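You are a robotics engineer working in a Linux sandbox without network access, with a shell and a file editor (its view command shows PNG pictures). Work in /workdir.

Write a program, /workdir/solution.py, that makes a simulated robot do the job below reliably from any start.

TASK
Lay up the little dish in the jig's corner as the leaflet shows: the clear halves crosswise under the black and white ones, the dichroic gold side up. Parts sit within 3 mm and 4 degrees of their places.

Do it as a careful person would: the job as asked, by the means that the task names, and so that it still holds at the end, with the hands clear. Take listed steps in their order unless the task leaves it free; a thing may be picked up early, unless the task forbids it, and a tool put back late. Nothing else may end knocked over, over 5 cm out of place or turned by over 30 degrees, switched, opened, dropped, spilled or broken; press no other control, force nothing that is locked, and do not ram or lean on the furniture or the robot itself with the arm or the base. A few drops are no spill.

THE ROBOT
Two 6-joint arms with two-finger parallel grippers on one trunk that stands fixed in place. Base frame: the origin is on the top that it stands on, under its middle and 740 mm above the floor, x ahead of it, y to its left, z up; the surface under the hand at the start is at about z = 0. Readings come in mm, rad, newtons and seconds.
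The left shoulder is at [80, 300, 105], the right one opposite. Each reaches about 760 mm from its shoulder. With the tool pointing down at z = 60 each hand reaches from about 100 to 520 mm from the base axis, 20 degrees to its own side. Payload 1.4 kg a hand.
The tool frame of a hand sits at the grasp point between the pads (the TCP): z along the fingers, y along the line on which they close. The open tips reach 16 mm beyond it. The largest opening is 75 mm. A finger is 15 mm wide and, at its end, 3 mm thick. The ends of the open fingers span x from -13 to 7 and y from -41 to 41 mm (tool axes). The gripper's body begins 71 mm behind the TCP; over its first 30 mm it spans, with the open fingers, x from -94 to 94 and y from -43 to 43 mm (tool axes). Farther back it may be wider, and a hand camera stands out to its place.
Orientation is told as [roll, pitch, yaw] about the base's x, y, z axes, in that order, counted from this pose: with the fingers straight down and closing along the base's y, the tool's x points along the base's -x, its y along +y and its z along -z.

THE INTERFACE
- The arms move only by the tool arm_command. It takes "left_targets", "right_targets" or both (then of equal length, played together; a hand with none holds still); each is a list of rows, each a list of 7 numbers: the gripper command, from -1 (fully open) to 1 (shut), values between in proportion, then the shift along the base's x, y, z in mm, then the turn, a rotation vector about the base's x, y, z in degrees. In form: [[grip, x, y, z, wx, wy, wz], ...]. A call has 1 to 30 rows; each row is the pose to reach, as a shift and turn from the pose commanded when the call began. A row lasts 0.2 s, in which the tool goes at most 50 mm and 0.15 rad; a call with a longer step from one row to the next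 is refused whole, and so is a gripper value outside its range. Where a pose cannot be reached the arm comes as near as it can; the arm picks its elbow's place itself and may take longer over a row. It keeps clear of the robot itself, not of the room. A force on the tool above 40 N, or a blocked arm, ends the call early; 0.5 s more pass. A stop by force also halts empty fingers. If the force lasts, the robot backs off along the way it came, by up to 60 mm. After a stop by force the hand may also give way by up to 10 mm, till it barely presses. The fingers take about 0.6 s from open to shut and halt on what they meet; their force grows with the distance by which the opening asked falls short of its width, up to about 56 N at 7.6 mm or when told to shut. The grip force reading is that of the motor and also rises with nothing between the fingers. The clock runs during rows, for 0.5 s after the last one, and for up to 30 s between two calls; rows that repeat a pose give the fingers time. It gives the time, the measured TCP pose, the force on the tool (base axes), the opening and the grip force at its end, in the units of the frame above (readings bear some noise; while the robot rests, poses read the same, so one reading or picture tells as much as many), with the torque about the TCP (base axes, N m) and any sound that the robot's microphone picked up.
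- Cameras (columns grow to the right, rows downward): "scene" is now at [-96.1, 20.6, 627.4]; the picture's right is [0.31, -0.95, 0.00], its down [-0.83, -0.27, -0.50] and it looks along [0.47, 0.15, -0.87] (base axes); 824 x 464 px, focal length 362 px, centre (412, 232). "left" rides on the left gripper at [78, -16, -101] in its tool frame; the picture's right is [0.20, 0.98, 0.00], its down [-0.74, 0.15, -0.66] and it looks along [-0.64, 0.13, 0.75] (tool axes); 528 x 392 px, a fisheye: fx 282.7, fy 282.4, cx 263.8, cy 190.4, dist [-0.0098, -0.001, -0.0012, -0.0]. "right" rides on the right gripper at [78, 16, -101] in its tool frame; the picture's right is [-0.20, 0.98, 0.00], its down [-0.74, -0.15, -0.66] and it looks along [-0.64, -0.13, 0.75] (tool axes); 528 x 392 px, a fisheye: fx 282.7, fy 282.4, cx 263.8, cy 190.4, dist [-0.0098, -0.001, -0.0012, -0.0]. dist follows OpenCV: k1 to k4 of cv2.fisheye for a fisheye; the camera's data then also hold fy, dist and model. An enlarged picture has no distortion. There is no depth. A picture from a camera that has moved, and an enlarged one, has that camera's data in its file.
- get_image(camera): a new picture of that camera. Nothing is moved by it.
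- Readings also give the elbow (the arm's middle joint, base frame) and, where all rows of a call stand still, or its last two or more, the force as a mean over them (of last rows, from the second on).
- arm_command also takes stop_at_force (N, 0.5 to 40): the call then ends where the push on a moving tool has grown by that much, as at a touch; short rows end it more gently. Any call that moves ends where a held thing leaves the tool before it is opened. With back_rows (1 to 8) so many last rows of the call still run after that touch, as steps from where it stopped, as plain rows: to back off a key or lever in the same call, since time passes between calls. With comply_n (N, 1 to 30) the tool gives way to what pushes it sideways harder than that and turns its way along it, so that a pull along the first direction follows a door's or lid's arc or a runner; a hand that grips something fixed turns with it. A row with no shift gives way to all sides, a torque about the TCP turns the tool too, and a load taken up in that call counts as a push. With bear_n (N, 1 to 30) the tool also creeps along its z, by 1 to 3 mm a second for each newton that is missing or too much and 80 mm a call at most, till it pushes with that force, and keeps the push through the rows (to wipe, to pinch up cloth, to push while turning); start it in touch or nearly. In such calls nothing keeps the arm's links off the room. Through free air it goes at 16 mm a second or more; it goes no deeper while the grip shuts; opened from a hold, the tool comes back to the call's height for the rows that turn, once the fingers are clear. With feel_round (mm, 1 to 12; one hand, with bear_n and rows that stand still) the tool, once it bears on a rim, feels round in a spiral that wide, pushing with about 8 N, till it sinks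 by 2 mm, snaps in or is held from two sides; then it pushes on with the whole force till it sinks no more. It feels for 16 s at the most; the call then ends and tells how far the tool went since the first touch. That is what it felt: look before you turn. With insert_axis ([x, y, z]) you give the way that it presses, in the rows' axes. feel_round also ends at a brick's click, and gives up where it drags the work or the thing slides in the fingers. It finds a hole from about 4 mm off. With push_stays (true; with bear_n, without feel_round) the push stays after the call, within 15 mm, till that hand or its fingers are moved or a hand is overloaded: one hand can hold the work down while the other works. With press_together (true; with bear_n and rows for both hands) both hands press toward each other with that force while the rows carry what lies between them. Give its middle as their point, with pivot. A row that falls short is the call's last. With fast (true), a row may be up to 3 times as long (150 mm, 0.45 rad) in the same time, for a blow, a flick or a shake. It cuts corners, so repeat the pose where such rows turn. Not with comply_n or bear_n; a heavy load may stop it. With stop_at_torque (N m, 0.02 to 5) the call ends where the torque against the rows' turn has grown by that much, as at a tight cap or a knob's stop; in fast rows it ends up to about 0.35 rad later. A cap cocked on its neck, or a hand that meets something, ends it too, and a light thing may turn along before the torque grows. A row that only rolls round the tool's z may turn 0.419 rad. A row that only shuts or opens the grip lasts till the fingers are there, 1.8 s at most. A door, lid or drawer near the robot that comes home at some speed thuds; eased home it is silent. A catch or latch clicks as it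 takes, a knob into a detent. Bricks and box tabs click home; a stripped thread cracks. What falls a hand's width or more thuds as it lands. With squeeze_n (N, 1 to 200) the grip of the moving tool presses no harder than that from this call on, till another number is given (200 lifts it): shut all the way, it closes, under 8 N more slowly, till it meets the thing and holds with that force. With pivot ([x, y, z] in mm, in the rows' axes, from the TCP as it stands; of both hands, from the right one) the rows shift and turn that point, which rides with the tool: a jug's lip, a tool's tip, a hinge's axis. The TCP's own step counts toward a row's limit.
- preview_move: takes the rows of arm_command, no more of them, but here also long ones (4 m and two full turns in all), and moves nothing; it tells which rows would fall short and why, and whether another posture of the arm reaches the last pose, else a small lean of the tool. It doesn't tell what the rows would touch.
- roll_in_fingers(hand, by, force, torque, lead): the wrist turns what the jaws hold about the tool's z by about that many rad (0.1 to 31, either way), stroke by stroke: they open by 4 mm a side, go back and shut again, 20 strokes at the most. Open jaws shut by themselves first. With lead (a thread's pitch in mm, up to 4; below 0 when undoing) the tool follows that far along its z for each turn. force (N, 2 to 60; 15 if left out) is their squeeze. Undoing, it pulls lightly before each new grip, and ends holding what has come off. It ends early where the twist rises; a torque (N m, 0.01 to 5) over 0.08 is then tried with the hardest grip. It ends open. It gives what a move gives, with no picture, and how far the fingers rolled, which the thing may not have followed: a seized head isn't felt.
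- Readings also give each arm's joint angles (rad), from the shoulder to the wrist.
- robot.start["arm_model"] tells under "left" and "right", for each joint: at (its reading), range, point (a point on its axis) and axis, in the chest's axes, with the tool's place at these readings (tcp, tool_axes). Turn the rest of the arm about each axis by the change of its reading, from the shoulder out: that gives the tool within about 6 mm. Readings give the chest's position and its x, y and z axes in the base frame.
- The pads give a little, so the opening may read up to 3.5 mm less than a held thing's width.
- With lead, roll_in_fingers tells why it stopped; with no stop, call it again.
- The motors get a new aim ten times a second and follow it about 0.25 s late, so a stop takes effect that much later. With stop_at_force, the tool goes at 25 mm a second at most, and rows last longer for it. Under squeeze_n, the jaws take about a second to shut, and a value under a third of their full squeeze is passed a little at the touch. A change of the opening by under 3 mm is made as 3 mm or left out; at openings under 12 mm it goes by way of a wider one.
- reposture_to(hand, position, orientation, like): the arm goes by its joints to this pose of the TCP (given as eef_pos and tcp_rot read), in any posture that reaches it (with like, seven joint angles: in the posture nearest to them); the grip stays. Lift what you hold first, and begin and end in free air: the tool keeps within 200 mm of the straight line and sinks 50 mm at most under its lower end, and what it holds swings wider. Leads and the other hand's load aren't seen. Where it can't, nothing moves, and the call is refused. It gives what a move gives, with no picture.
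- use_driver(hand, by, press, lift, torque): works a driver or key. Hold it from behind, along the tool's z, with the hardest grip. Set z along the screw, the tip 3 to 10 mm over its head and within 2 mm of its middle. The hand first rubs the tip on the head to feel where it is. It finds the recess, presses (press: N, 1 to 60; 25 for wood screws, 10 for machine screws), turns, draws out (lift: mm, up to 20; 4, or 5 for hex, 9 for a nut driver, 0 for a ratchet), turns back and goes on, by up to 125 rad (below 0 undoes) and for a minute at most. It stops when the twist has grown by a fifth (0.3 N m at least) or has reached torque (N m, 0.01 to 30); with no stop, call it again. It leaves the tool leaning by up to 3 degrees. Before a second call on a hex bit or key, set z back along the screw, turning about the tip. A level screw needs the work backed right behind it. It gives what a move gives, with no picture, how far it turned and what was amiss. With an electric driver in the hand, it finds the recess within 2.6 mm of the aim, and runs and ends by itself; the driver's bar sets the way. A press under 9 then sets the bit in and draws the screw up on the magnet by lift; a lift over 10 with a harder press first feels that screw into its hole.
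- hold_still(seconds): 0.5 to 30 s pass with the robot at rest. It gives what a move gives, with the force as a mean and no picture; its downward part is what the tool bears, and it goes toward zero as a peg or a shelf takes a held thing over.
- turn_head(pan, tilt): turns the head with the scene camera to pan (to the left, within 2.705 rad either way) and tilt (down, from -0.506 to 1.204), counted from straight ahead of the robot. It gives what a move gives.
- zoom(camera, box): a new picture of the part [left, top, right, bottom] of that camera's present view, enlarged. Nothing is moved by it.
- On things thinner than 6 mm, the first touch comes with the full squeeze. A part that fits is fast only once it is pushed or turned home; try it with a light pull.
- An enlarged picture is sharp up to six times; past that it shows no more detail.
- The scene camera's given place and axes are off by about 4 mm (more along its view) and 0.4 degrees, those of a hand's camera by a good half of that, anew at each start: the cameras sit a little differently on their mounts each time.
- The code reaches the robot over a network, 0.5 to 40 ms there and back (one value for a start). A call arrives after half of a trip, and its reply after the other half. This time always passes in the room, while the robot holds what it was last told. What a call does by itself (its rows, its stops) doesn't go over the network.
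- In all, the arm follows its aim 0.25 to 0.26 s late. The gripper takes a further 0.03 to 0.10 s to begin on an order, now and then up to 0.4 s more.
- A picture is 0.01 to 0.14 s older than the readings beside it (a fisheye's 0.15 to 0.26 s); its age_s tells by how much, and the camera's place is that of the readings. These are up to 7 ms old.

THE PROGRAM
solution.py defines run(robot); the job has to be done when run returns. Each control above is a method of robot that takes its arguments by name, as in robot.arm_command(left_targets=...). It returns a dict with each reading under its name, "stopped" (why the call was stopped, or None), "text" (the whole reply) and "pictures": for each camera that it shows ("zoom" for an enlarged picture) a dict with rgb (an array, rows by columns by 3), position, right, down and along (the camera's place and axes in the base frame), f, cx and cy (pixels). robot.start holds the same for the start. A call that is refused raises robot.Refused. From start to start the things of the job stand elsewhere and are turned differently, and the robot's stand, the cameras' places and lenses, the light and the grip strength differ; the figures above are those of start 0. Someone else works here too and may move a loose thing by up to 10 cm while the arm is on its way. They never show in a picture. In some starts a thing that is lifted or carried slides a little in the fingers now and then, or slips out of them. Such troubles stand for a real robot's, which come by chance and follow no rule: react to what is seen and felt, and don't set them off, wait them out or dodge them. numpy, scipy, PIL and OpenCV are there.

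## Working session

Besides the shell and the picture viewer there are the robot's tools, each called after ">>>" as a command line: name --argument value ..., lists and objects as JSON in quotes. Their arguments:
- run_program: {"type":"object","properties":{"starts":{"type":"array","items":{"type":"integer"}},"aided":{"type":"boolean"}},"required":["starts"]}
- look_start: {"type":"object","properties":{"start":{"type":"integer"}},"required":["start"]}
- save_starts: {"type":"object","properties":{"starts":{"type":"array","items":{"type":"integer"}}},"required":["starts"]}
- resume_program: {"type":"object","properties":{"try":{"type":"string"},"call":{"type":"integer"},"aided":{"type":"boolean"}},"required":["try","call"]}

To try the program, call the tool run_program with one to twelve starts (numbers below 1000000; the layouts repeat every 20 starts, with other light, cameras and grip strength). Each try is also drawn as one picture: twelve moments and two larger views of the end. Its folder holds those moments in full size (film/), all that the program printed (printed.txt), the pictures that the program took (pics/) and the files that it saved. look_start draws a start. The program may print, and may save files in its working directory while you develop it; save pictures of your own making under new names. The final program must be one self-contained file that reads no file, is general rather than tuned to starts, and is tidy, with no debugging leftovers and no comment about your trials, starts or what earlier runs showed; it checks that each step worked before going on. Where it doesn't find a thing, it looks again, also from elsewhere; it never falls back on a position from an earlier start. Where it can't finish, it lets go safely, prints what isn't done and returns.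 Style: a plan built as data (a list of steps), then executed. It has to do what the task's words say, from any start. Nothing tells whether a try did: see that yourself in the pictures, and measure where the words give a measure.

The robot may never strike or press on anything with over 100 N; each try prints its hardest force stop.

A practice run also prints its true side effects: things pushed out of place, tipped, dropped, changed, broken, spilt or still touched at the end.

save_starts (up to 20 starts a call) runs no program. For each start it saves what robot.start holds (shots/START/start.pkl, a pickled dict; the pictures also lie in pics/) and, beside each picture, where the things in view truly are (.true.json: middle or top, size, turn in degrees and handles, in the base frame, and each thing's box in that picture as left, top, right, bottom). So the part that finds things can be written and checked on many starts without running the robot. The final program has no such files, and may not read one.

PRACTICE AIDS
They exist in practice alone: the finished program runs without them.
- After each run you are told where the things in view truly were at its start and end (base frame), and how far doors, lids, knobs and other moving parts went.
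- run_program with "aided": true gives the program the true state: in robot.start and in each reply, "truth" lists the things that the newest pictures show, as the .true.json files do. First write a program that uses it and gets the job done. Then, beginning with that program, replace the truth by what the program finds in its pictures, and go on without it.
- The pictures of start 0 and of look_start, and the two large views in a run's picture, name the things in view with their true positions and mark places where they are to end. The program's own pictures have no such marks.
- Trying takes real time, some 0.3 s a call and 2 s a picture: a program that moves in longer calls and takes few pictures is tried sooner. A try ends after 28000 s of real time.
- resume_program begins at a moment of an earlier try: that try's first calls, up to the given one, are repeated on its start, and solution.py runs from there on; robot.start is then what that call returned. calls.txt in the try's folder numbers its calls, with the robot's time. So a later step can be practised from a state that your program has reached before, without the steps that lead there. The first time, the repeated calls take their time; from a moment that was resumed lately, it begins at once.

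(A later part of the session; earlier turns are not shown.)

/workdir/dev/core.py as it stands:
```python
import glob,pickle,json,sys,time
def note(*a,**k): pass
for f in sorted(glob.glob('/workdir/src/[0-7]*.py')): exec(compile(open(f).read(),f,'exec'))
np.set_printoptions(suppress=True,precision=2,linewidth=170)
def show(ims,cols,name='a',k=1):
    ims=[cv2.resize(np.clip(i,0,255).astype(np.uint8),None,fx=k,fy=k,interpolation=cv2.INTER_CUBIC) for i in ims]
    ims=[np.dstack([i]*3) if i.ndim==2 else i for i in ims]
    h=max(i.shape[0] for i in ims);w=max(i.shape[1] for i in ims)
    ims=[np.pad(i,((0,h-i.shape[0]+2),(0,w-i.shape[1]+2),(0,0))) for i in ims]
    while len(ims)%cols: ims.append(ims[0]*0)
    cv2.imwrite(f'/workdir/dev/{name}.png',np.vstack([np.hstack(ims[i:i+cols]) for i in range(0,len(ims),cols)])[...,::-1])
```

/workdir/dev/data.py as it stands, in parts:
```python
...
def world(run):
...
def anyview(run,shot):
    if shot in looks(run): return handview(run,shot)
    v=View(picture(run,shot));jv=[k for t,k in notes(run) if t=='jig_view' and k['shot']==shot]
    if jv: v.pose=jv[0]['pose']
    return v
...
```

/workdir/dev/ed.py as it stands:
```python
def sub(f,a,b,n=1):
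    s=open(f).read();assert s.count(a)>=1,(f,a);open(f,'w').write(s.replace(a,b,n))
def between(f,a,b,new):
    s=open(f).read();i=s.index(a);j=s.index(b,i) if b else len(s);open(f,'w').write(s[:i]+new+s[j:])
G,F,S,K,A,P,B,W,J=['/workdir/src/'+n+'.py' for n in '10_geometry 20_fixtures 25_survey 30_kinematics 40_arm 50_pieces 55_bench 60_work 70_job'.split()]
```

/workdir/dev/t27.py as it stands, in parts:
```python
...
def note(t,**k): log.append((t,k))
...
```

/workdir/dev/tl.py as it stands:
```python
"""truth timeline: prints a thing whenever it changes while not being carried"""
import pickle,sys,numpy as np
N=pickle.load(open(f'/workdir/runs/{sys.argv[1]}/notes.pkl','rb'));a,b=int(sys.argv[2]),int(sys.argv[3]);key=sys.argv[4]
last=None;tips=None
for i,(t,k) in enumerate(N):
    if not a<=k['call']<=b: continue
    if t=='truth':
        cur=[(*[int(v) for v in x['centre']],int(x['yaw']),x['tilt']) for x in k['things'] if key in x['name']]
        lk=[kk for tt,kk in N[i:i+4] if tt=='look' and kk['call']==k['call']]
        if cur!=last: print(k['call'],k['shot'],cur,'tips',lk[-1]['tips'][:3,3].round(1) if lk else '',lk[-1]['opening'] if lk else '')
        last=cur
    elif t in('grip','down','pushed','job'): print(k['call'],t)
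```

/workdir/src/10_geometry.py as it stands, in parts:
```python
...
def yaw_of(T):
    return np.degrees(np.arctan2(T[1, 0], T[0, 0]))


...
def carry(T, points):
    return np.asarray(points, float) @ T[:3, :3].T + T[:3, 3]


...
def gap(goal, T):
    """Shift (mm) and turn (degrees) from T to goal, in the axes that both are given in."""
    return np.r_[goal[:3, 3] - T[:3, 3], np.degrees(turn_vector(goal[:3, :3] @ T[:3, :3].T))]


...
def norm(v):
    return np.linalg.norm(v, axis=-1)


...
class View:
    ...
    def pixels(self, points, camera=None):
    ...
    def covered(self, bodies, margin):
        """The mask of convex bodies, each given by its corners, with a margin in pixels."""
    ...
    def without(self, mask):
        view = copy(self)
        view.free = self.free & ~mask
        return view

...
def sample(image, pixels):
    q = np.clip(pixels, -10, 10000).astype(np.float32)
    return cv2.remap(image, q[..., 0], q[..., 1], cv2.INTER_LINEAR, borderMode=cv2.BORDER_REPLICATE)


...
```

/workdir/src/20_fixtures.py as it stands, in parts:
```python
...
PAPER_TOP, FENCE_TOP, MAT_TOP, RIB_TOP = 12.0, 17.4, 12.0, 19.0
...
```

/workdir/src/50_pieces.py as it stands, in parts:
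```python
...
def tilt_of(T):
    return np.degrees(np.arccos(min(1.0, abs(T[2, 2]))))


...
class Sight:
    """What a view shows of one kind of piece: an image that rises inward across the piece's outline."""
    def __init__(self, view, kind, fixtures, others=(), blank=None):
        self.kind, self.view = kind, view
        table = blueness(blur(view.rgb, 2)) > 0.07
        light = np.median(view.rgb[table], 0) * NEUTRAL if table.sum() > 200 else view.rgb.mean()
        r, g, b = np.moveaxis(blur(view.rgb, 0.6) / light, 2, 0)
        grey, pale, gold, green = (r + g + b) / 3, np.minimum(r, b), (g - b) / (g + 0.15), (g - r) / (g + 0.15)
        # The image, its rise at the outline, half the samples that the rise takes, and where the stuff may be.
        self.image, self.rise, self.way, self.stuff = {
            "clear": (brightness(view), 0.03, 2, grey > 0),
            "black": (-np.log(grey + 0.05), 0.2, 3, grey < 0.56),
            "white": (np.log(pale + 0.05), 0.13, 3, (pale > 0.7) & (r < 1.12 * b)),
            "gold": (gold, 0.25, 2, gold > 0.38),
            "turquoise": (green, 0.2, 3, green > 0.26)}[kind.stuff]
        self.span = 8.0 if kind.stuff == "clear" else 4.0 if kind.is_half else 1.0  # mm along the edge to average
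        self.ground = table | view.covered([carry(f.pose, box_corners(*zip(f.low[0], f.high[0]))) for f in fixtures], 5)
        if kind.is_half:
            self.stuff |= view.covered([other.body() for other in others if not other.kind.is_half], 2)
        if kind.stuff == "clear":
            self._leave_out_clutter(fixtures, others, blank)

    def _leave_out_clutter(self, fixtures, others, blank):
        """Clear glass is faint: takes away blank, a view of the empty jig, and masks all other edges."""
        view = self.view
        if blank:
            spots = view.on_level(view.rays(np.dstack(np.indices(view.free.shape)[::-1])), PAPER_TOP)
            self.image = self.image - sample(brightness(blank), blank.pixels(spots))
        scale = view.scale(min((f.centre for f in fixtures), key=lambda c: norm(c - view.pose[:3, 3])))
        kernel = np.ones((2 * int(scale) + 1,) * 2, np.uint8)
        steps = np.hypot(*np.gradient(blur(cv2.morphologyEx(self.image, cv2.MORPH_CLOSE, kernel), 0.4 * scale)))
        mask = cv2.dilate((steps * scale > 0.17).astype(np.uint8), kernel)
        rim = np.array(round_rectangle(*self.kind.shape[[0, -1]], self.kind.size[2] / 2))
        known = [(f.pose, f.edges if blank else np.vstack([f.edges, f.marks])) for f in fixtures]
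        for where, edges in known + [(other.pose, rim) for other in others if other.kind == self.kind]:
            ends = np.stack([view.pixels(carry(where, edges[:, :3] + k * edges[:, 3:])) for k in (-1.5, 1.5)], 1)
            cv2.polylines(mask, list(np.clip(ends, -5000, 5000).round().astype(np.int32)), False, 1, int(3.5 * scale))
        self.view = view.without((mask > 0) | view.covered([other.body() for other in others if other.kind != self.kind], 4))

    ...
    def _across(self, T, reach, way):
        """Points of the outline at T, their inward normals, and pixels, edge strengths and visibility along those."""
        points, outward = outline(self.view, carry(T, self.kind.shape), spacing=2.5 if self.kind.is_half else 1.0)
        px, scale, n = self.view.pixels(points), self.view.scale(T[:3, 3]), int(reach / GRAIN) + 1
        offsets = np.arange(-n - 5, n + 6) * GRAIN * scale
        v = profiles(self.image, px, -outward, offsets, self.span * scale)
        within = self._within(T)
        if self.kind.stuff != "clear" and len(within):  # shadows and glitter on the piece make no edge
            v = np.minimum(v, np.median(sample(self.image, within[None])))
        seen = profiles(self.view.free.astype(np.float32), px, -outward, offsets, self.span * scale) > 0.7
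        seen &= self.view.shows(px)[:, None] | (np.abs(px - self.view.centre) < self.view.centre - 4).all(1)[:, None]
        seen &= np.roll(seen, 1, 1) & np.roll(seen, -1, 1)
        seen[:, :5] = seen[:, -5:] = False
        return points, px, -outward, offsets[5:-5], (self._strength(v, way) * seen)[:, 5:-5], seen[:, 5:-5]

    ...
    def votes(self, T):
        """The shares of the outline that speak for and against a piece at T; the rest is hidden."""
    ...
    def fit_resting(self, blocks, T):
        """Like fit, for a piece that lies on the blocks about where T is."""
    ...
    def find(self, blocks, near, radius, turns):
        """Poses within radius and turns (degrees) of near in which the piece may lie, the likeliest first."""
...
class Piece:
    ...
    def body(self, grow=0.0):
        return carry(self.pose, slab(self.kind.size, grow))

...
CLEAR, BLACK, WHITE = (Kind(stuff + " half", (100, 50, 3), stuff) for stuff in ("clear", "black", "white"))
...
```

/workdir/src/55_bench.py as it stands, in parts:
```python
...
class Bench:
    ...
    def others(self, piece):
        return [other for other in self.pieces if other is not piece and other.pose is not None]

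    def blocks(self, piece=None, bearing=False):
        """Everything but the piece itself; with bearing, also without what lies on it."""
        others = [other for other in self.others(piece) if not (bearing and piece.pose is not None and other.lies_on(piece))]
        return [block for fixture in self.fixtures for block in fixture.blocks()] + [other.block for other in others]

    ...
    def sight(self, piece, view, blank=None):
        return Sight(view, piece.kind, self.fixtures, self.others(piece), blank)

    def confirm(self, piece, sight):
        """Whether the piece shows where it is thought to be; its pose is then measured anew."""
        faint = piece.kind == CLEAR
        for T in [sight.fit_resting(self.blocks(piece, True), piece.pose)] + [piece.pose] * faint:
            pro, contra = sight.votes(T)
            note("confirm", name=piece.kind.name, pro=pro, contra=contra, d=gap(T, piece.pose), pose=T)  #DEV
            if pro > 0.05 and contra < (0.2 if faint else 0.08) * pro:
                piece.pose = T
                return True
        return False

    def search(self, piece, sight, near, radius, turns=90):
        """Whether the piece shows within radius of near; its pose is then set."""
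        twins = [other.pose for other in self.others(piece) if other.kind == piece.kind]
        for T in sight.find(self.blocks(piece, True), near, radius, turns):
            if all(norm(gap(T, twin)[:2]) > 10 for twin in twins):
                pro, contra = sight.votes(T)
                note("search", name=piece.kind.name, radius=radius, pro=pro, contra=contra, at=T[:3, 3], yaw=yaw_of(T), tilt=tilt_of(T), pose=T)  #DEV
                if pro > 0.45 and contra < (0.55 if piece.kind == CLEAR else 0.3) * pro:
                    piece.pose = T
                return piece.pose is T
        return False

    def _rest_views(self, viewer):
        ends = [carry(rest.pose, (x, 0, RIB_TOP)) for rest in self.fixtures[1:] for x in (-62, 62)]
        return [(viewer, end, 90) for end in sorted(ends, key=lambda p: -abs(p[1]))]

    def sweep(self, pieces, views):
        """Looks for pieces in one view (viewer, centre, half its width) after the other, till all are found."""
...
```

```bash
cd /workdir && cat > dev/t28.py <<'E'
exec(open('/workdir/dev/data.py').read())
np.set_printoptions(precision=1,linewidth=250)
for run,s,x in(('013_start27',167,2.5),('013_start27',167,25),('013_start27',91,25),('013_start32',79,25),('013_start20',74,25)):
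    F=world(run);v=anyview(run,s);S=Sight(v,BLACK,F)
    for ys in(np.arange(5,-12,-1.),np.arange(-95,-122,-1.)):
        px=v.pixels(carry(F[0].pose,np.c_[ys*0+x,ys,ys*0+(18 if ys[0]>0 else 15)]));print(s,ys[0],(sample(S.image,px[None])[0]*10).round().astype(int))
E
python3 dev/t28.py; python3 dev/tl.py 013_start27 560 570 black
```

```text
167 5.0 [-3 -3 -3 -3 -3 -5  1  4  3  3  5  4  4  3  3  7 11]
167 -95.0 [12 12 11 11 11 10 10 10 10  9  9  9 10 12 13  6  5  3  2  2  1  0  0 -1 -1 -1 -1]
167 5.0 [-3 -3 -3 -3 -3 -4  0  4  4  4  5  3  3  3  3  3  4]
167 -95.0 [11 24 18 15 13 11 11 10  9  9  8  8  9 13 12  6  4  2  1  0  0 -1 -1 -2 -2 -2 -2]
91 5.0 [-3 -3 -3 -3 -3 -3  6 10  9 10 10  4  3  3  3  4  4]
91 -95.0 [ 8  8  8 10 13  8  5  5  4  1  1  0 -1 -1 -2 -2 -2 -2 -2 -2 -2 -2 -2 -2 -3 -3 -3]
79 5.0 [-3 -3 -3 -3 -3 -3  9 10 10 10 10 10 10 10 11 11 10]
79 -95.0 [ 9  9  9 11 12  8  6  6  2  0 -1 -1 -2 -2 -3 -3 -3 -3 -3 -3 -3 -3 -3 -3 -3 -3 -3]
74 5.0 [-2 -2 -1 -2 -2  0  9 11 10 10 10 11 11 11 11 11 11]
74 -95.0 [10 10 10 12 13  8  7  5  3  0  0 -1 -1 -2 -2 -2 -2 -2 -2 -2 -2 -2 -2 -2 -3 -2 -2]
560 165 [(331, -176, 16, 90, 0)] tips  
562 166 [(331, -176, 17, 90, 0)] tips  
```

```bash
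cd /workdir && python3 - <<'E'
exec(open('/workdir/dev/ed.py').read())
sub(P,'''  # shadows and glitter on the piece make no edge
            v = np.minimum(v, np.median(sample(self.image, within[None])))''','''  # only a rise to the piece's own level is its edge
            level = np.median(sample(self.image, within[None]))
            v = np.clip(v, level - 2.5 * self.rise, level)''')
sub(P,'''        if kind.stuff == "clear":
            self._leave_out_clutter(fixtures, others, blank)
''','''        if kind.stuff == "clear":
            self._leave_out_clutter(fixtures, others, blank)
        else:
            self.view = view.without(view.covered([other.body() for other in others if other.kind.stuff == kind.stuff], 1))
''')
between(B,"    def confirm(self","    def _rest_views",'''    def confirm(self, piece, sight):
        """Whether the piece shows where it is thought to be; its pose is then measured anew."""
        T = sight.fit_resting(self.blocks(piece, True), piece.pose)
        pro, contra = sight.votes(T)
        if piece.kind == CLEAR:  # so little of it may show that the fit goes astray
            kept = sight.votes(piece.pose)
            if kept[0] - 2 * kept[1] + 0.05 > pro - 2 * contra:
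                T, (pro, contra) = piece.pose, kept
        note("confirm", name=piece.kind.name, pro=pro, contra=contra, d=gap(T, piece.pose), pose=T)  #DEV
        shows = pro > 0.05 and contra < (0.2 if piece.kind == CLEAR else 0.08) * pro
        piece.pose = T if shows else piece.pose
        return shows

    def search(self, piece, sight, near, radius, turns=90):
        """Whether the piece shows within radius of near; its pose is then set."""
        twins = [other.pose for other in self.others(piece) if other.kind == piece.kind]
        found = [T for T in sight.find(self.blocks(piece, True), near, radius, turns) if all(norm(gap(T, twin)[:2]) > 10 for twin in twins)]
        if not found:
            return False
        T, (pro, contra) = found[0], sight.votes(found[0])
        note("search", name=piece.kind.name, radius=radius, pro=pro, contra=contra, at=T[:3, 3], yaw=yaw_of(T), tilt=tilt_of(T), pose=T)  #DEV
        shows = pro > 0.42 and contra < (0.55 if piece.kind == CLEAR else 0.3) * pro
        if sight.blank and abs(T[2, 3] - PAPER_TOP) < 1:  # in the corner, the fences and its twin hide most sides
            shows = shows or pro > max(0.07, 5 * contra)
        piece.pose = T if shows else piece.pose
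        return shows

''')
sub(P,"        self.kind, self.view = kind, view\n","        self.kind, self.view, self.blank = kind, view, blank if kind.stuff == \"clear\" else None\n")
sub(P,"self._leave_out_clutter(fixtures, others, blank)","self._leave_out_clutter(fixtures, others)")
sub(P,"def _leave_out_clutter(self, fixtures, others, blank):","def _leave_out_clutter(self, fixtures, others):")
sub(P,"        view = self.view\n        if blank:","        view, blank = self.view, self.blank\n        if blank:")
E
time python3 dev/t27.py '013_*' 2 | sed 's/np.float[0-9]*//g'
```

```text
013_start27 46 clear half near True True [-1.5  1.3  0.   0.   0.   1.5] [((0.47), (0.01))]
013_start27 46 clear half off9 False False [-9.  0.  0.  0.  0.  0.] [((0.0), (0.25)), ((0.14), (0.03))]
013_start27 77 black half off9 True True [-0.6 -2.4  0.   0.   0.  -0.1] [((0.99), (0.01))]
013_start27 108 black half off9 True True [ 0.2 -2.5  0.   0.   0.   0. ] [((0.98), (0.02))]
013_start27 183 black half near False True [-0.5 -6.1 -0.  -0.   0.  -0.3] [((0.86), (0.14)), ((0.8), (0.2))]
013_start27 183 square near False True [-0.1  2.3 -0.  -0.  -0.  -4.7] [((0.8), (0.2)), ((0.83), (0.17))]
013_start27 421 oblong near True True [ 0.4 -1.9  0.  -0.  -0.   1.2] [((0.51), (0.02))]
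013_start32 63 clear half off9 False True [-0.5  3.1  0.  -0.   0.  -0. ] [((0.01), (0.29)), ((0.24), (0.0))]
013_start32 95 black half off9 True True [-0.4 -2.6 -0.   0.  -0.   0.1] [((0.97), (0.03))]
013_start32 153 black half off9 True True [-0.4 -2.5 -0.   0.  -0.  -0. ] [((0.98), (0.02))]
013_start32 205 black half off9 True True [-0.4 -2.3 -0.   0.  -0.   0.1] [((0.98), (0.02))]
013_start55 47 clear half near True True [-0.3 -1.9  0.   0.   0.   1. ] [((0.12), (0.0))]
black half near 36 confirmed 0.86 minpro 0.80 maxcontra 0.20 mean [-0.23 -0.47 -0.01] sd [0.37 1.03 0.23]
black half off9 36 confirmed 0.25 minpro 0.82 maxcontra 0.18 mean [-0.23 -0.67 -0.01] sd [0.35 0.82 0.25]
broad bar near 24 confirmed 1.00 minpro 0.75 maxcontra 0.01 mean [-0.13  0.36  0.02] sd [0.32 0.37 0.53]
clear half near 14 confirmed 1.00 minpro 0.11 maxcontra 0.02 mean [-0.27 -0.08  0.32] sd [0.68 0.83 0.72]
clear half off9 14 confirmed 0.00 minpro 0.12 maxcontra 0.03 mean [-0.98  0.43 -0.07] sd [2.24 0.77 0.08]
covered 70 [0.29 0.  ]
oblong near 22 confirmed 1.00 minpro 0.31 maxcontra 0.02 mean [-0.12 -0.15 -0.03] sd [0.31 0.54 0.6 ]
pebble near 16 confirmed 1.00 minpro 1.00 maxcontra 0.00 mean [ 0.26  0.2  -0.47] sd [0.31 0.32 1.06]
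slim bar near 21 confirmed 1.00 minpro 0.66 maxcontra 0.00 mean [-0.3  -0.53 -0.11] sd [0.23 0.27 0.33]
square near 16 confirmed 0.88 minpro 0.83 maxcontra 0.17 mean [-0.05 -0.08 -0.14] sd [0.28 0.71 1.31]
white half near 27 confirmed 1.00 minpro 0.94 maxcontra 0.06 mean [0.02 0.2  0.09] sd [0.32 0.37 0.19]
white half off9 27 confirmed 0.00 minpro 0.87 maxcontra 0.13 mean [0.04 0.2  0.04] sd [0.39 0.48 0.26]
real	1m14.532s
user	1m53.992s
sys	0m0.459s
```

```bash
cd /workdir && ls && wc -l src/* && cat src/00_head.py src/10_geometry.py src/40_arm.py
```

```text
build.py
dev
pics
runs
shots
solution.py
src
start0
   15 src/00_head.py
  222 src/10_geometry.py
  114 src/20_fixtures.py
   95 src/25_survey.py
   65 src/30_kinematics.py
  175 src/40_arm.py
  260 src/50_pieces.py
  184 src/55_bench.py
  248 src/60_work.py
  164 src/70_job.py
 1542 total
"""Lays up the little glass dish in the jig's corner.

The head camera finds the jig and the two rests. The arms' readings are only rough, so near the work each
hand matches the jig's or a rest's edges in its own camera and steers its fingertips by that.
"""
from contextlib import suppress
from copy import copy
from dataclasses import dataclass
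from itertools import combinations, product

import cv2
import numpy as np
from scipy.spatial.transform import Rotation


# ---------------------------------------------------------------- geometry (mm; 4 x 4 poses)

def pose(rotation=np.eye(3), position=(0, 0, 0)):
    T = np.eye(4)
    T[:3, :3], T[:3, 3] = rotation, position
    return T


def turn(vector):
    """Rotation matrix of a rotation vector (rad)."""
    return cv2.Rodrigues(np.asarray(vector, float))[0]


def turn_vector(rotation):
    return Rotation.from_matrix(rotation).as_rotvec()


def flat(x, y, yaw=0.0, z=0.0):
    """A level pose; yaw in degrees."""
    return pose(turn([0, 0, np.radians(yaw)]), (x, y, z))


def yaw_of(T):
    return np.degrees(np.arctan2(T[1, 0], T[0, 0]))


def wrap(angle, period=360.0):
    return (angle + period / 2) % period - period / 2


def inverse(T):
    return pose(T[:3, :3].T, -T[:3, :3].T @ T[:3, 3])


def carry(T, points):
    return np.asarray(points, float) @ T[:3, :3].T + T[:3, 3]


def nudge(v):
    """The pose of a small shift (v[:3], mm) and turn (v[3:], degrees)."""
    return pose(turn(np.radians(v[3:])), v[:3])


def gap(goal, T):
    """Shift (mm) and turn (degrees) from T to goal, in the axes that both are given in."""
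    return np.r_[goal[:3, 3] - T[:3, 3], np.degrees(turn_vector(goal[:3, :3] @ T[:3, :3].T))]


def moved(T, step):
    """T shifted and turned about its own origin; the reverse of gap."""
    return pose(turn(np.radians(step[3:])) @ T[:3, :3], T[:3, 3] + step[:3])


def raised(T, height):
    return pose(T[:3, :3], T[:3, 3] + [0, 0, height])


def norm(v):
    return np.linalg.norm(v, axis=-1)


def box_corners(xs, ys, zs):
    return np.array([(x, y, z) for x in xs for y in ys for z in zs], float)


def spread(*deviations):
    return np.diag(np.square(np.hstack(deviations), dtype=float))


def robust_fit(residuals, prior, scale, start=None, rounds=5):
    """Gauss-Newton with Cauchy weights; prior is the unknowns' covariance about zero.

    Returns the unknowns, the residuals and the unknowns' covariance."""
    x, pull = np.zeros(len(prior)) if start is None else start, np.linalg.inv(prior)
    for _ in range(rounds):
        r = residuals(x)
        J = np.column_stack([(residuals(x + 0.01 * e) - r) / 0.01 for e in np.eye(len(x))])
        w = 0.1 / (scale ** 2 + r ** 2)
        covariance = np.linalg.inv(J.T @ (J * w[:, None]) + pull)
        x = x - covariance @ (J.T @ (w * r) + pull @ x)
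    return x, residuals(x), covariance


# ---------------------------------------------------------------- pictures

def blueness(rgb):
    return (rgb[..., 2] - (rgb[..., 0] + rgb[..., 1]) / 2) / (rgb.sum(-1) + 30)


def ramp(value, low, high):
    return np.clip((value - low) / (high - low), 0, 1)


def blur(image, sigma):
    return cv2.GaussianBlur(image, (0, 0), sigma)


class View:
    """A picture with its lens, its camera's pose and a mask of what isn't hidden."""

    def __init__(self, picture):
        self.rgb = picture["rgb"].astype(np.float32)
        self.focal = np.array([picture["f"], picture.get("fy", picture["f"])])
        self.centre = np.array([picture["cx"], picture["cy"]])
        self.fisheye = picture["dist"] if picture.get("model") == "fisheye" else None
        u, _, vt = np.linalg.svd(np.column_stack([picture[k] for k in ("right", "down", "along")]))
        self.pose = pose(u @ vt, picture["position"])
        self.free = np.ones(self.rgb.shape[:2], bool)
        if self.fisheye is not None:
            v, u = np.indices(self.free.shape)
            self.free[np.hypot(u - self.centre[0], v - self.centre[1]) > 0.98 * self.focal[0]] = False

    def _stretch(self, angle):
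        return 1 + sum(k * angle ** (2 * i + 2) for i, k in enumerate(self.fisheye))

    def pixels(self, points, camera=None):
        p = carry(inverse(self.pose if camera is None else camera), points)
        if self.fisheye is None:
            xy = p[..., :2] / np.maximum(p[..., 2:], 1e-3)
        else:
            r = np.hypot(p[..., 0], p[..., 1]) + 1e-9
            angle = np.minimum(np.arctan2(r, p[..., 2]), 1.5)
            xy = p[..., :2] * (angle * self._stretch(angle) / r)[..., None]
        return xy * self.focal + self.centre

    def rays(self, pixels, camera=None):
        xy = (np.asarray(pixels, float) - self.centre) / self.focal
        r = norm(xy) + 1e-9
        angle = np.arctan(r) if self.fisheye is None else r
        if self.fisheye is not None:
            for _ in range(3):
                angle = r / self._stretch(np.minimum(angle, 1.5))
        d = np.concatenate([xy * (np.sin(angle) / r)[..., None], np.cos(angle)[..., None]], -1)
        return d @ (self.pose if camera is None else camera)[:3, :3].T

    def covered(self, bodies, margin):
        """The mask of convex bodies, each given by its corners, with a margin in pixels."""
        mask = np.zeros(self.free.shape, np.uint8)
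        for corners in bodies:
            i, j = np.triu_indices(len(corners), 1)
            points = np.vstack([corners[i] + t * (corners[j] - corners[i]) for t in (0, 0.25, 0.5, 0.75, 1)])
            hull = cv2.convexHull(np.clip(self.pixels(points), -5000, 5000).round().astype(np.int32))
            cv2.fillConvexPoly(mask, hull, 1)
            cv2.polylines(mask, [hull], True, 1, 2 * margin + 1)
        return mask > 0

    def without(self, mask):
        view = copy(self)
        view.free = self.free & ~mask
        return view

    def shows(self, pixels, border=3):
        h, w = self.free.shape
        inside = (pixels >= border).all(-1) & (pixels < [w - 1 - border, h - 1 - border]).all(-1)
        u, v = np.clip(pixels[..., 0], 0, w - 1), np.clip(pixels[..., 1], 0, h - 1)
        return inside & self.free[v.round().astype(int), u.round().astype(int)]

    def scale(self, point):
        """Pixels to the millimetre at a point."""
        return self.focal[0] / norm(point - self.pose[:3, 3])

    def on_level(self, rays, z):
        """Where rays from the camera reach the height z."""
        return self.pose[:3, 3] + rays * (z - self.pose[2, 3]) / np.minimum(rays[..., 2:], -1e-3)

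    def top_view(self, image, frame, half, grain):
        """The x-y plane of frame, to half (x, y) about its origin: the image and its mask, [row y, column x]."""
        x, y = np.meshgrid(*(np.arange(-int(h / grain), int(h / grain) + 1) * grain for h in half))
        px, per_cell = self.pixels(carry(frame, np.stack([x, y, 0 * x], -1))), grain * self.scale(frame[:3, 3])
        return sample(blur(image, 0.4 * per_cell) if per_cell > 1.3 else image, px), self.shows(px, 1)


def sample(image, pixels):
    q = np.clip(pixels, -10, 10000).astype(np.float32)
    return cv2.remap(image, q[..., 0], q[..., 1], cv2.INTER_LINEAR, borderMode=cv2.BORDER_REPLICATE)


def profiles(image, pixels, normals, offsets, span=1.5):
    """The image's values along each normal, averaged over span pixels to either side."""
    lines, across = pixels[:, None] + offsets[:, None] * normals[:, None], normals[:, None, ::-1] * [1, -1]
    return np.mean([sample(image, lines + side * across) for side in np.linspace(-span, span, int(span / 0.75) + 1)], 0)


def strongest(strength, offsets, reach):
    """Each row's peak, nearer ones preferred: its offset, its index and its height (zero if it is no peak)."""
    k = np.clip((strength * np.exp(-0.5 * (offsets / reach) ** 2)).argmax(1), 1, len(offsets) - 2)
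    a, b, c = (strength[np.arange(len(k)), k + d] for d in (-1, 0, 1))
    between = np.clip(0.5 * (a - c) / np.minimum(a - 2 * b + c, -1e-6), -1, 1)
    return offsets[k] + between * (offsets[1] - offsets[0]), k, b * (b >= a) * (b >= c)


def find_edges(image, pixels, normals, reach, least, lines=False):
    """Near each pixel, the steepest rise along its normal (or the darkest line), and whether it is over least."""
    offsets = np.arange(-reach - 1.5, reach + 1.51, 0.5)
    v = profiles(image, pixels, normals, offsets)
    offset, k, height = strongest((v[:, 6:] + v[:, :-6]) / 2 - v[:, 3:-3] if lines else v[:, 5:-1] - v[:, 1:-5], offsets[3:-3], reach)
    ok = height > least
    if lines:
        ok &= np.abs(v[np.arange(len(k)), k + 6] - v[np.arange(len(k)), k]) < 1.5 * height
    return pixels + offset[:, None] * normals, ok


def edge_normals(view, edge, camera=None):
    """Pixels of an edge's points (rows of place and direction), with unit normals to their right."""
    px = view.pixels(edge[:, :3], camera)
    t = view.pixels(edge[:, :3] + 0.5 * edge[:, 3:], camera) - px
    return px, (t / (norm(t)[:, None] + 1e-9))[:, ::-1] * [-1, 1]


def outline(view, corners, camera=None, spacing=2.5):
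    """Points on the outline of a convex body's picture, with their outward normals in the picture."""
    px = view.pixels(corners, camera)
    ring = cv2.convexHull(px.astype(np.float32), returnPoints=False).ravel()
    edge = []
    for a, b in zip(corners[ring], corners[np.roll(ring, -1)]):
        n = max(1, int(norm(b - a) / spacing))
        edge += [(*(a + (b - a) * (k + 0.5) / n), *((b - a) / norm(b - a))) for k in range(n)]
    edge = np.array(edge)
    at, normals = edge_normals(view, edge, camera)
    return edge[:, :3], normals * np.sign(((at - px.mean(0)) * normals).sum(1))[:, None]


# ---------------------------------------------------------------- an arm, steered by its own camera

FRICTION = np.radians([0.05, 0.14, 0.08, 0.06, 0.07, 0.06])  # how far each joint's aim is made to lead it
FINGER = [(0, (-5.3, 5.6), 2.8), (-18, (-21.2, 6.4), 5.4), (-71, (-71, 8), 24)]  # sections: z, x span, thickness
PAD_OVERHANG = 1.6  # the fingers touch this much before their seen ends do
PALM = box_corners((-95, 11), (-65, 65), (-82, -126))
LOST = spread([15] * 3, [4] * 3)  # the doubt about a pose that only the readings tell
TRAVEL_HEIGHT, PARK_BEARING = 48.0, 20.0


class Trouble(Exception):
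    """A step didn't work."""


def finger(opening, side, sections):
    return np.vstack([box_corners(xs, (side * opening / 2, side * (opening / 2 + thickness)), (z - PAD_OVERHANG,))
                      for z, xs, thickness in sections])


def pointing_down(x, y, z, yaw):
    """Fingertips at a place; at yaw 0 they close along y and the camera is on the robot's side."""
    return flat(x, y, yaw, z) @ pose(TOOL_DOWN)


class Arm:
    """Poses are those of the fingertips in the base frame: the readings, corrected by the last picture."""

    def __init__(self, robot, side):
        self.robot, self.side, self.linkage = robot, side, Linkage(robot.start, side)
        self.reply, self.joints, self.grip = robot.start, self.linkage.home, -1.0
        self.lead, self.bias, self.doubt = np.zeros(6), np.zeros(6), LOST
        self.mount = inverse(self.linkage.tip) @ View(robot.start["pictures"][side]).pose
        self.mount_known, self.landmark, self.parked, self.load = False, None, None, None
        self.strain = 0.0  # how much of the downward way asked for the hand hasn't gone

    @property
    def pose(self):
        return self.linkage.forward(self.joints + self.bias)[0]

    @property
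    def opening(self):
        return self.reply[self.side + "_opening"]

    def _command(self, rows, **options):
        rows = [[float(v) for v in (self.grip, *row)] for row in rows]
        try:
            self.reply = self.robot.arm_command(**{self.side + "_targets": rows}, **options)
        except self.robot.Refused as refusal:
            raise Trouble(f"a move was refused: {refusal}")
        joints = self.linkage.solve(tip_reading(self.reply, self.side), np.array(self.reply[self.side + "_joint angles"])[JOINTS])
        note("move", side=self.side, last=np.array(rows[-1]), n=len(rows), stopped=self.reply["stopped"], reply=self.reply)  #DEV
        self.joints = self.joints if joints is None else joints

    def follow(self, path):
        """Plays poses as rows, each joint's aim leading by its friction."""
        def aim(q, lead):
            return self.linkage.forward(q - self.bias + lead)[0] @ inverse(TIP)

        start, q, lead, rows = self.pose, self.joints + self.bias, self.lead, []
        origin = aim(q, lead)
        for goal in path:
            following = self.linkage.solve(goal, q)
            if following is None:
                raise Trouble("out of reach")
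            lead = np.where(np.abs(following - q) > 7e-4, FRICTION * np.sign(following - q), lead)
            q = following
            rows.append(gap(aim(q, lead), origin))
        self._command(rows + rows[-1:])
        self.lead, way = lead, gap(self.pose, start)
        way = norm(way[:3]) + 2 * norm(way[3:])
        self.doubt = self.doubt + spread([0.8 + 0.025 * way] * 3, [0.15 + 0.005 * way] * 3)
        self.strain += self.pose[2, 3] - path[-1][2, 3]
        if self.load and not self.holds(self.load.width):
            raise Trouble(f"the {self.load.piece.kind.name} slipped out of the fingers")
        if self.reply["stopped"]:
            raise Trouble(f"a move was stopped: {self.reply['stopped']}")

    def holds(self, width):
        return abs(self.opening - (width - 0.8)) < 2.5

    def _line(self, goal, stride):
        """Poses on a straight line to goal that keeps off the arm's base, the wrist turning as its joints can."""
        start, q = self.pose, self.joints + self.bias
        end = self.linkage.solve(goal)
        if end is None:
            raise Trouble("out of reach")
        n = int(np.ceil(max(norm(goal[:3, 3] - start[:3, 3]) / stride, np.abs(end - q).sum() / 0.16,
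                            norm(gap(goal, start)[3:]) / 6, 0.5)))
        path = []
        for t in np.arange(1, n + 1) / n:
            T = self.linkage.forward(q + t * (end - q))[0]
            out = start[:3, 3] + t * (goal[:3, 3] - start[:3, 3]) - self.linkage.base
            out[:2] *= max(1, min(190, norm((T[:3, 3] - self.linkage.base)[:2])) / norm(out[:2]))
            path.append(pose(T[:3, :3], self.linkage.base + out))
        return path

    def go(self, goal, within=1.0, tries=3, stride=20.0):
        """Moves straight to goal, then corrects by the readings."""
        self.parked = None
        for k in range(tries):
            miss = gap(goal, self.pose)
            if k and norm(miss[:3]) < within and norm(miss[3:]) < 0.7 * within:
                break
            path = self._line(goal, stride)
            while len(path) > 28:
                self.follow(path[:24])
                path = self._line(goal, stride)
            self.follow(path)

    def rise(self, height):
        if self.pose[2, 3] < height - 4:
            self.go(raised(self.pose, height - self.pose[2, 3]), tries=1, stride=12)

    def travel(self, goal):
        """Goes to goal, or to a safe height over it, by way of that height."""
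        height = max(TRAVEL_HEIGHT, min(self.pose[2, 3], goal[2, 3]))
        self.rise(height)
        self.go(raised(goal, max(0, height - goal[2, 3])), 3, 2)

    def park(self, bearing=PARK_BEARING):
        """Draws back, clear of the work and of the head camera's view; bearing counts outward."""
        if self.parked != bearing:
            self.rise(80)
            side = flat(*self.linkage.base[:2], bearing * np.sign(self.linkage.base[1]))
            self.go(side @ pointing_down(205, 0, 125, 0), tries=1, stride=30)
            self.parked = bearing

    def set_grip(self, opening, **options):
        self.grip = float(np.clip(1 - opening / 37.5, -1, 1))
        self._command(np.zeros((3, 6)), **options)

    def picture(self):
        """The hand camera's view, with the hand masked."""
        view = View(self.robot.get_image(camera=self.side)["pictures"][self.side])
        if not self.mount_known and self.opening > 70:
            self._find_mount(view)
        tips = self.pose
        view.pose = tips @ self.mount
        parts = [PALM] + [finger(self.opening, side, part) for side in (-1, 1) for part in (FINGER[:2], FINGER[1:])]
        return view.without(view.covered([carry(tips, part) for part in parts], 4))

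    def _find_mount(self, view):
        """Measures where the camera really sits, from the outline of the open fingers."""
        image, shift = blur(view.rgb[..., 2], 0.6), np.zeros(3)
        for reach in (16, 10, 5, 3, 2):
            sides = [outline(view, finger(self.opening, side, FINGER[:2]) + shift, self.mount, 1.2) for side in (-1, 1)]
            points, normals = (np.vstack(v) for v in zip(*sides))
            points, keep = points - shift, points[:, 2] - shift[2] > FINGER[1][0]
            found, ok = find_edges(image, view.pixels(points + shift, self.mount), normals, reach, 10)
            ok &= keep
            shift, misses, _ = robust_fit(lambda v: ((view.pixels(points + v, self.mount) - found) * normals).sum(1)[ok],
                                          spread(4, 4, 4), reach / 8, shift)
        share = (np.abs(misses) < 0.6).sum() / keep.sum()
        note("mount", side=self.side, shift=shift, share=share)  #DEV
        if share > 0.6:
            self.mount, self.mount_known = pose(position=-shift) @ self.mount, True

    def look(self, fixtures, cover):
        """Takes a picture and corrects the arm's pose by the first fixture that matches; cover holds bodies to ignore."""
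        view, tips = self.picture(), self.pose
        bare = view.without(view.covered(cover, 5))
        for fixture in fixtures:
            doubt = self.doubt if fixture is self.landmark else self.doubt + LOST
            near = np.trace(doubt[:3, :3]) < 40
            attempts = [(doubt, (14, 8, 4, 3, 3))] * int(near) + [(doubt + near * LOST, (40, 30, 20, 12, 6, 4, 3, 3))]
            for prior, reaches in attempts:
                step, doubt, count, share = fixture.match(
                    bare, lambda v: inverse(fixture.pose) @ moved(tips, v) @ self.mount, prior, reaches)
                q = self.linkage.solve(moved(tips, step), self.joints + self.bias)
                note("look", side=self.side, name=fixture.name, step=step, sd=np.sqrt(np.diag(doubt)), count=count, share=share, tips=moved(tips, step), mount=self.mount, fixture=fixture.pose, opening=self.opening, cover=cover)  #DEV
                if count > 50 and share > 0.3 and q is not None:
                    self.bias, self.doubt, self.landmark = q - self.joints, doubt, fixture
                    view.pose = self.pose @ self.mount
                    return view
        raise Trouble(f"the {self.side} hand can't make out where it is")
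```

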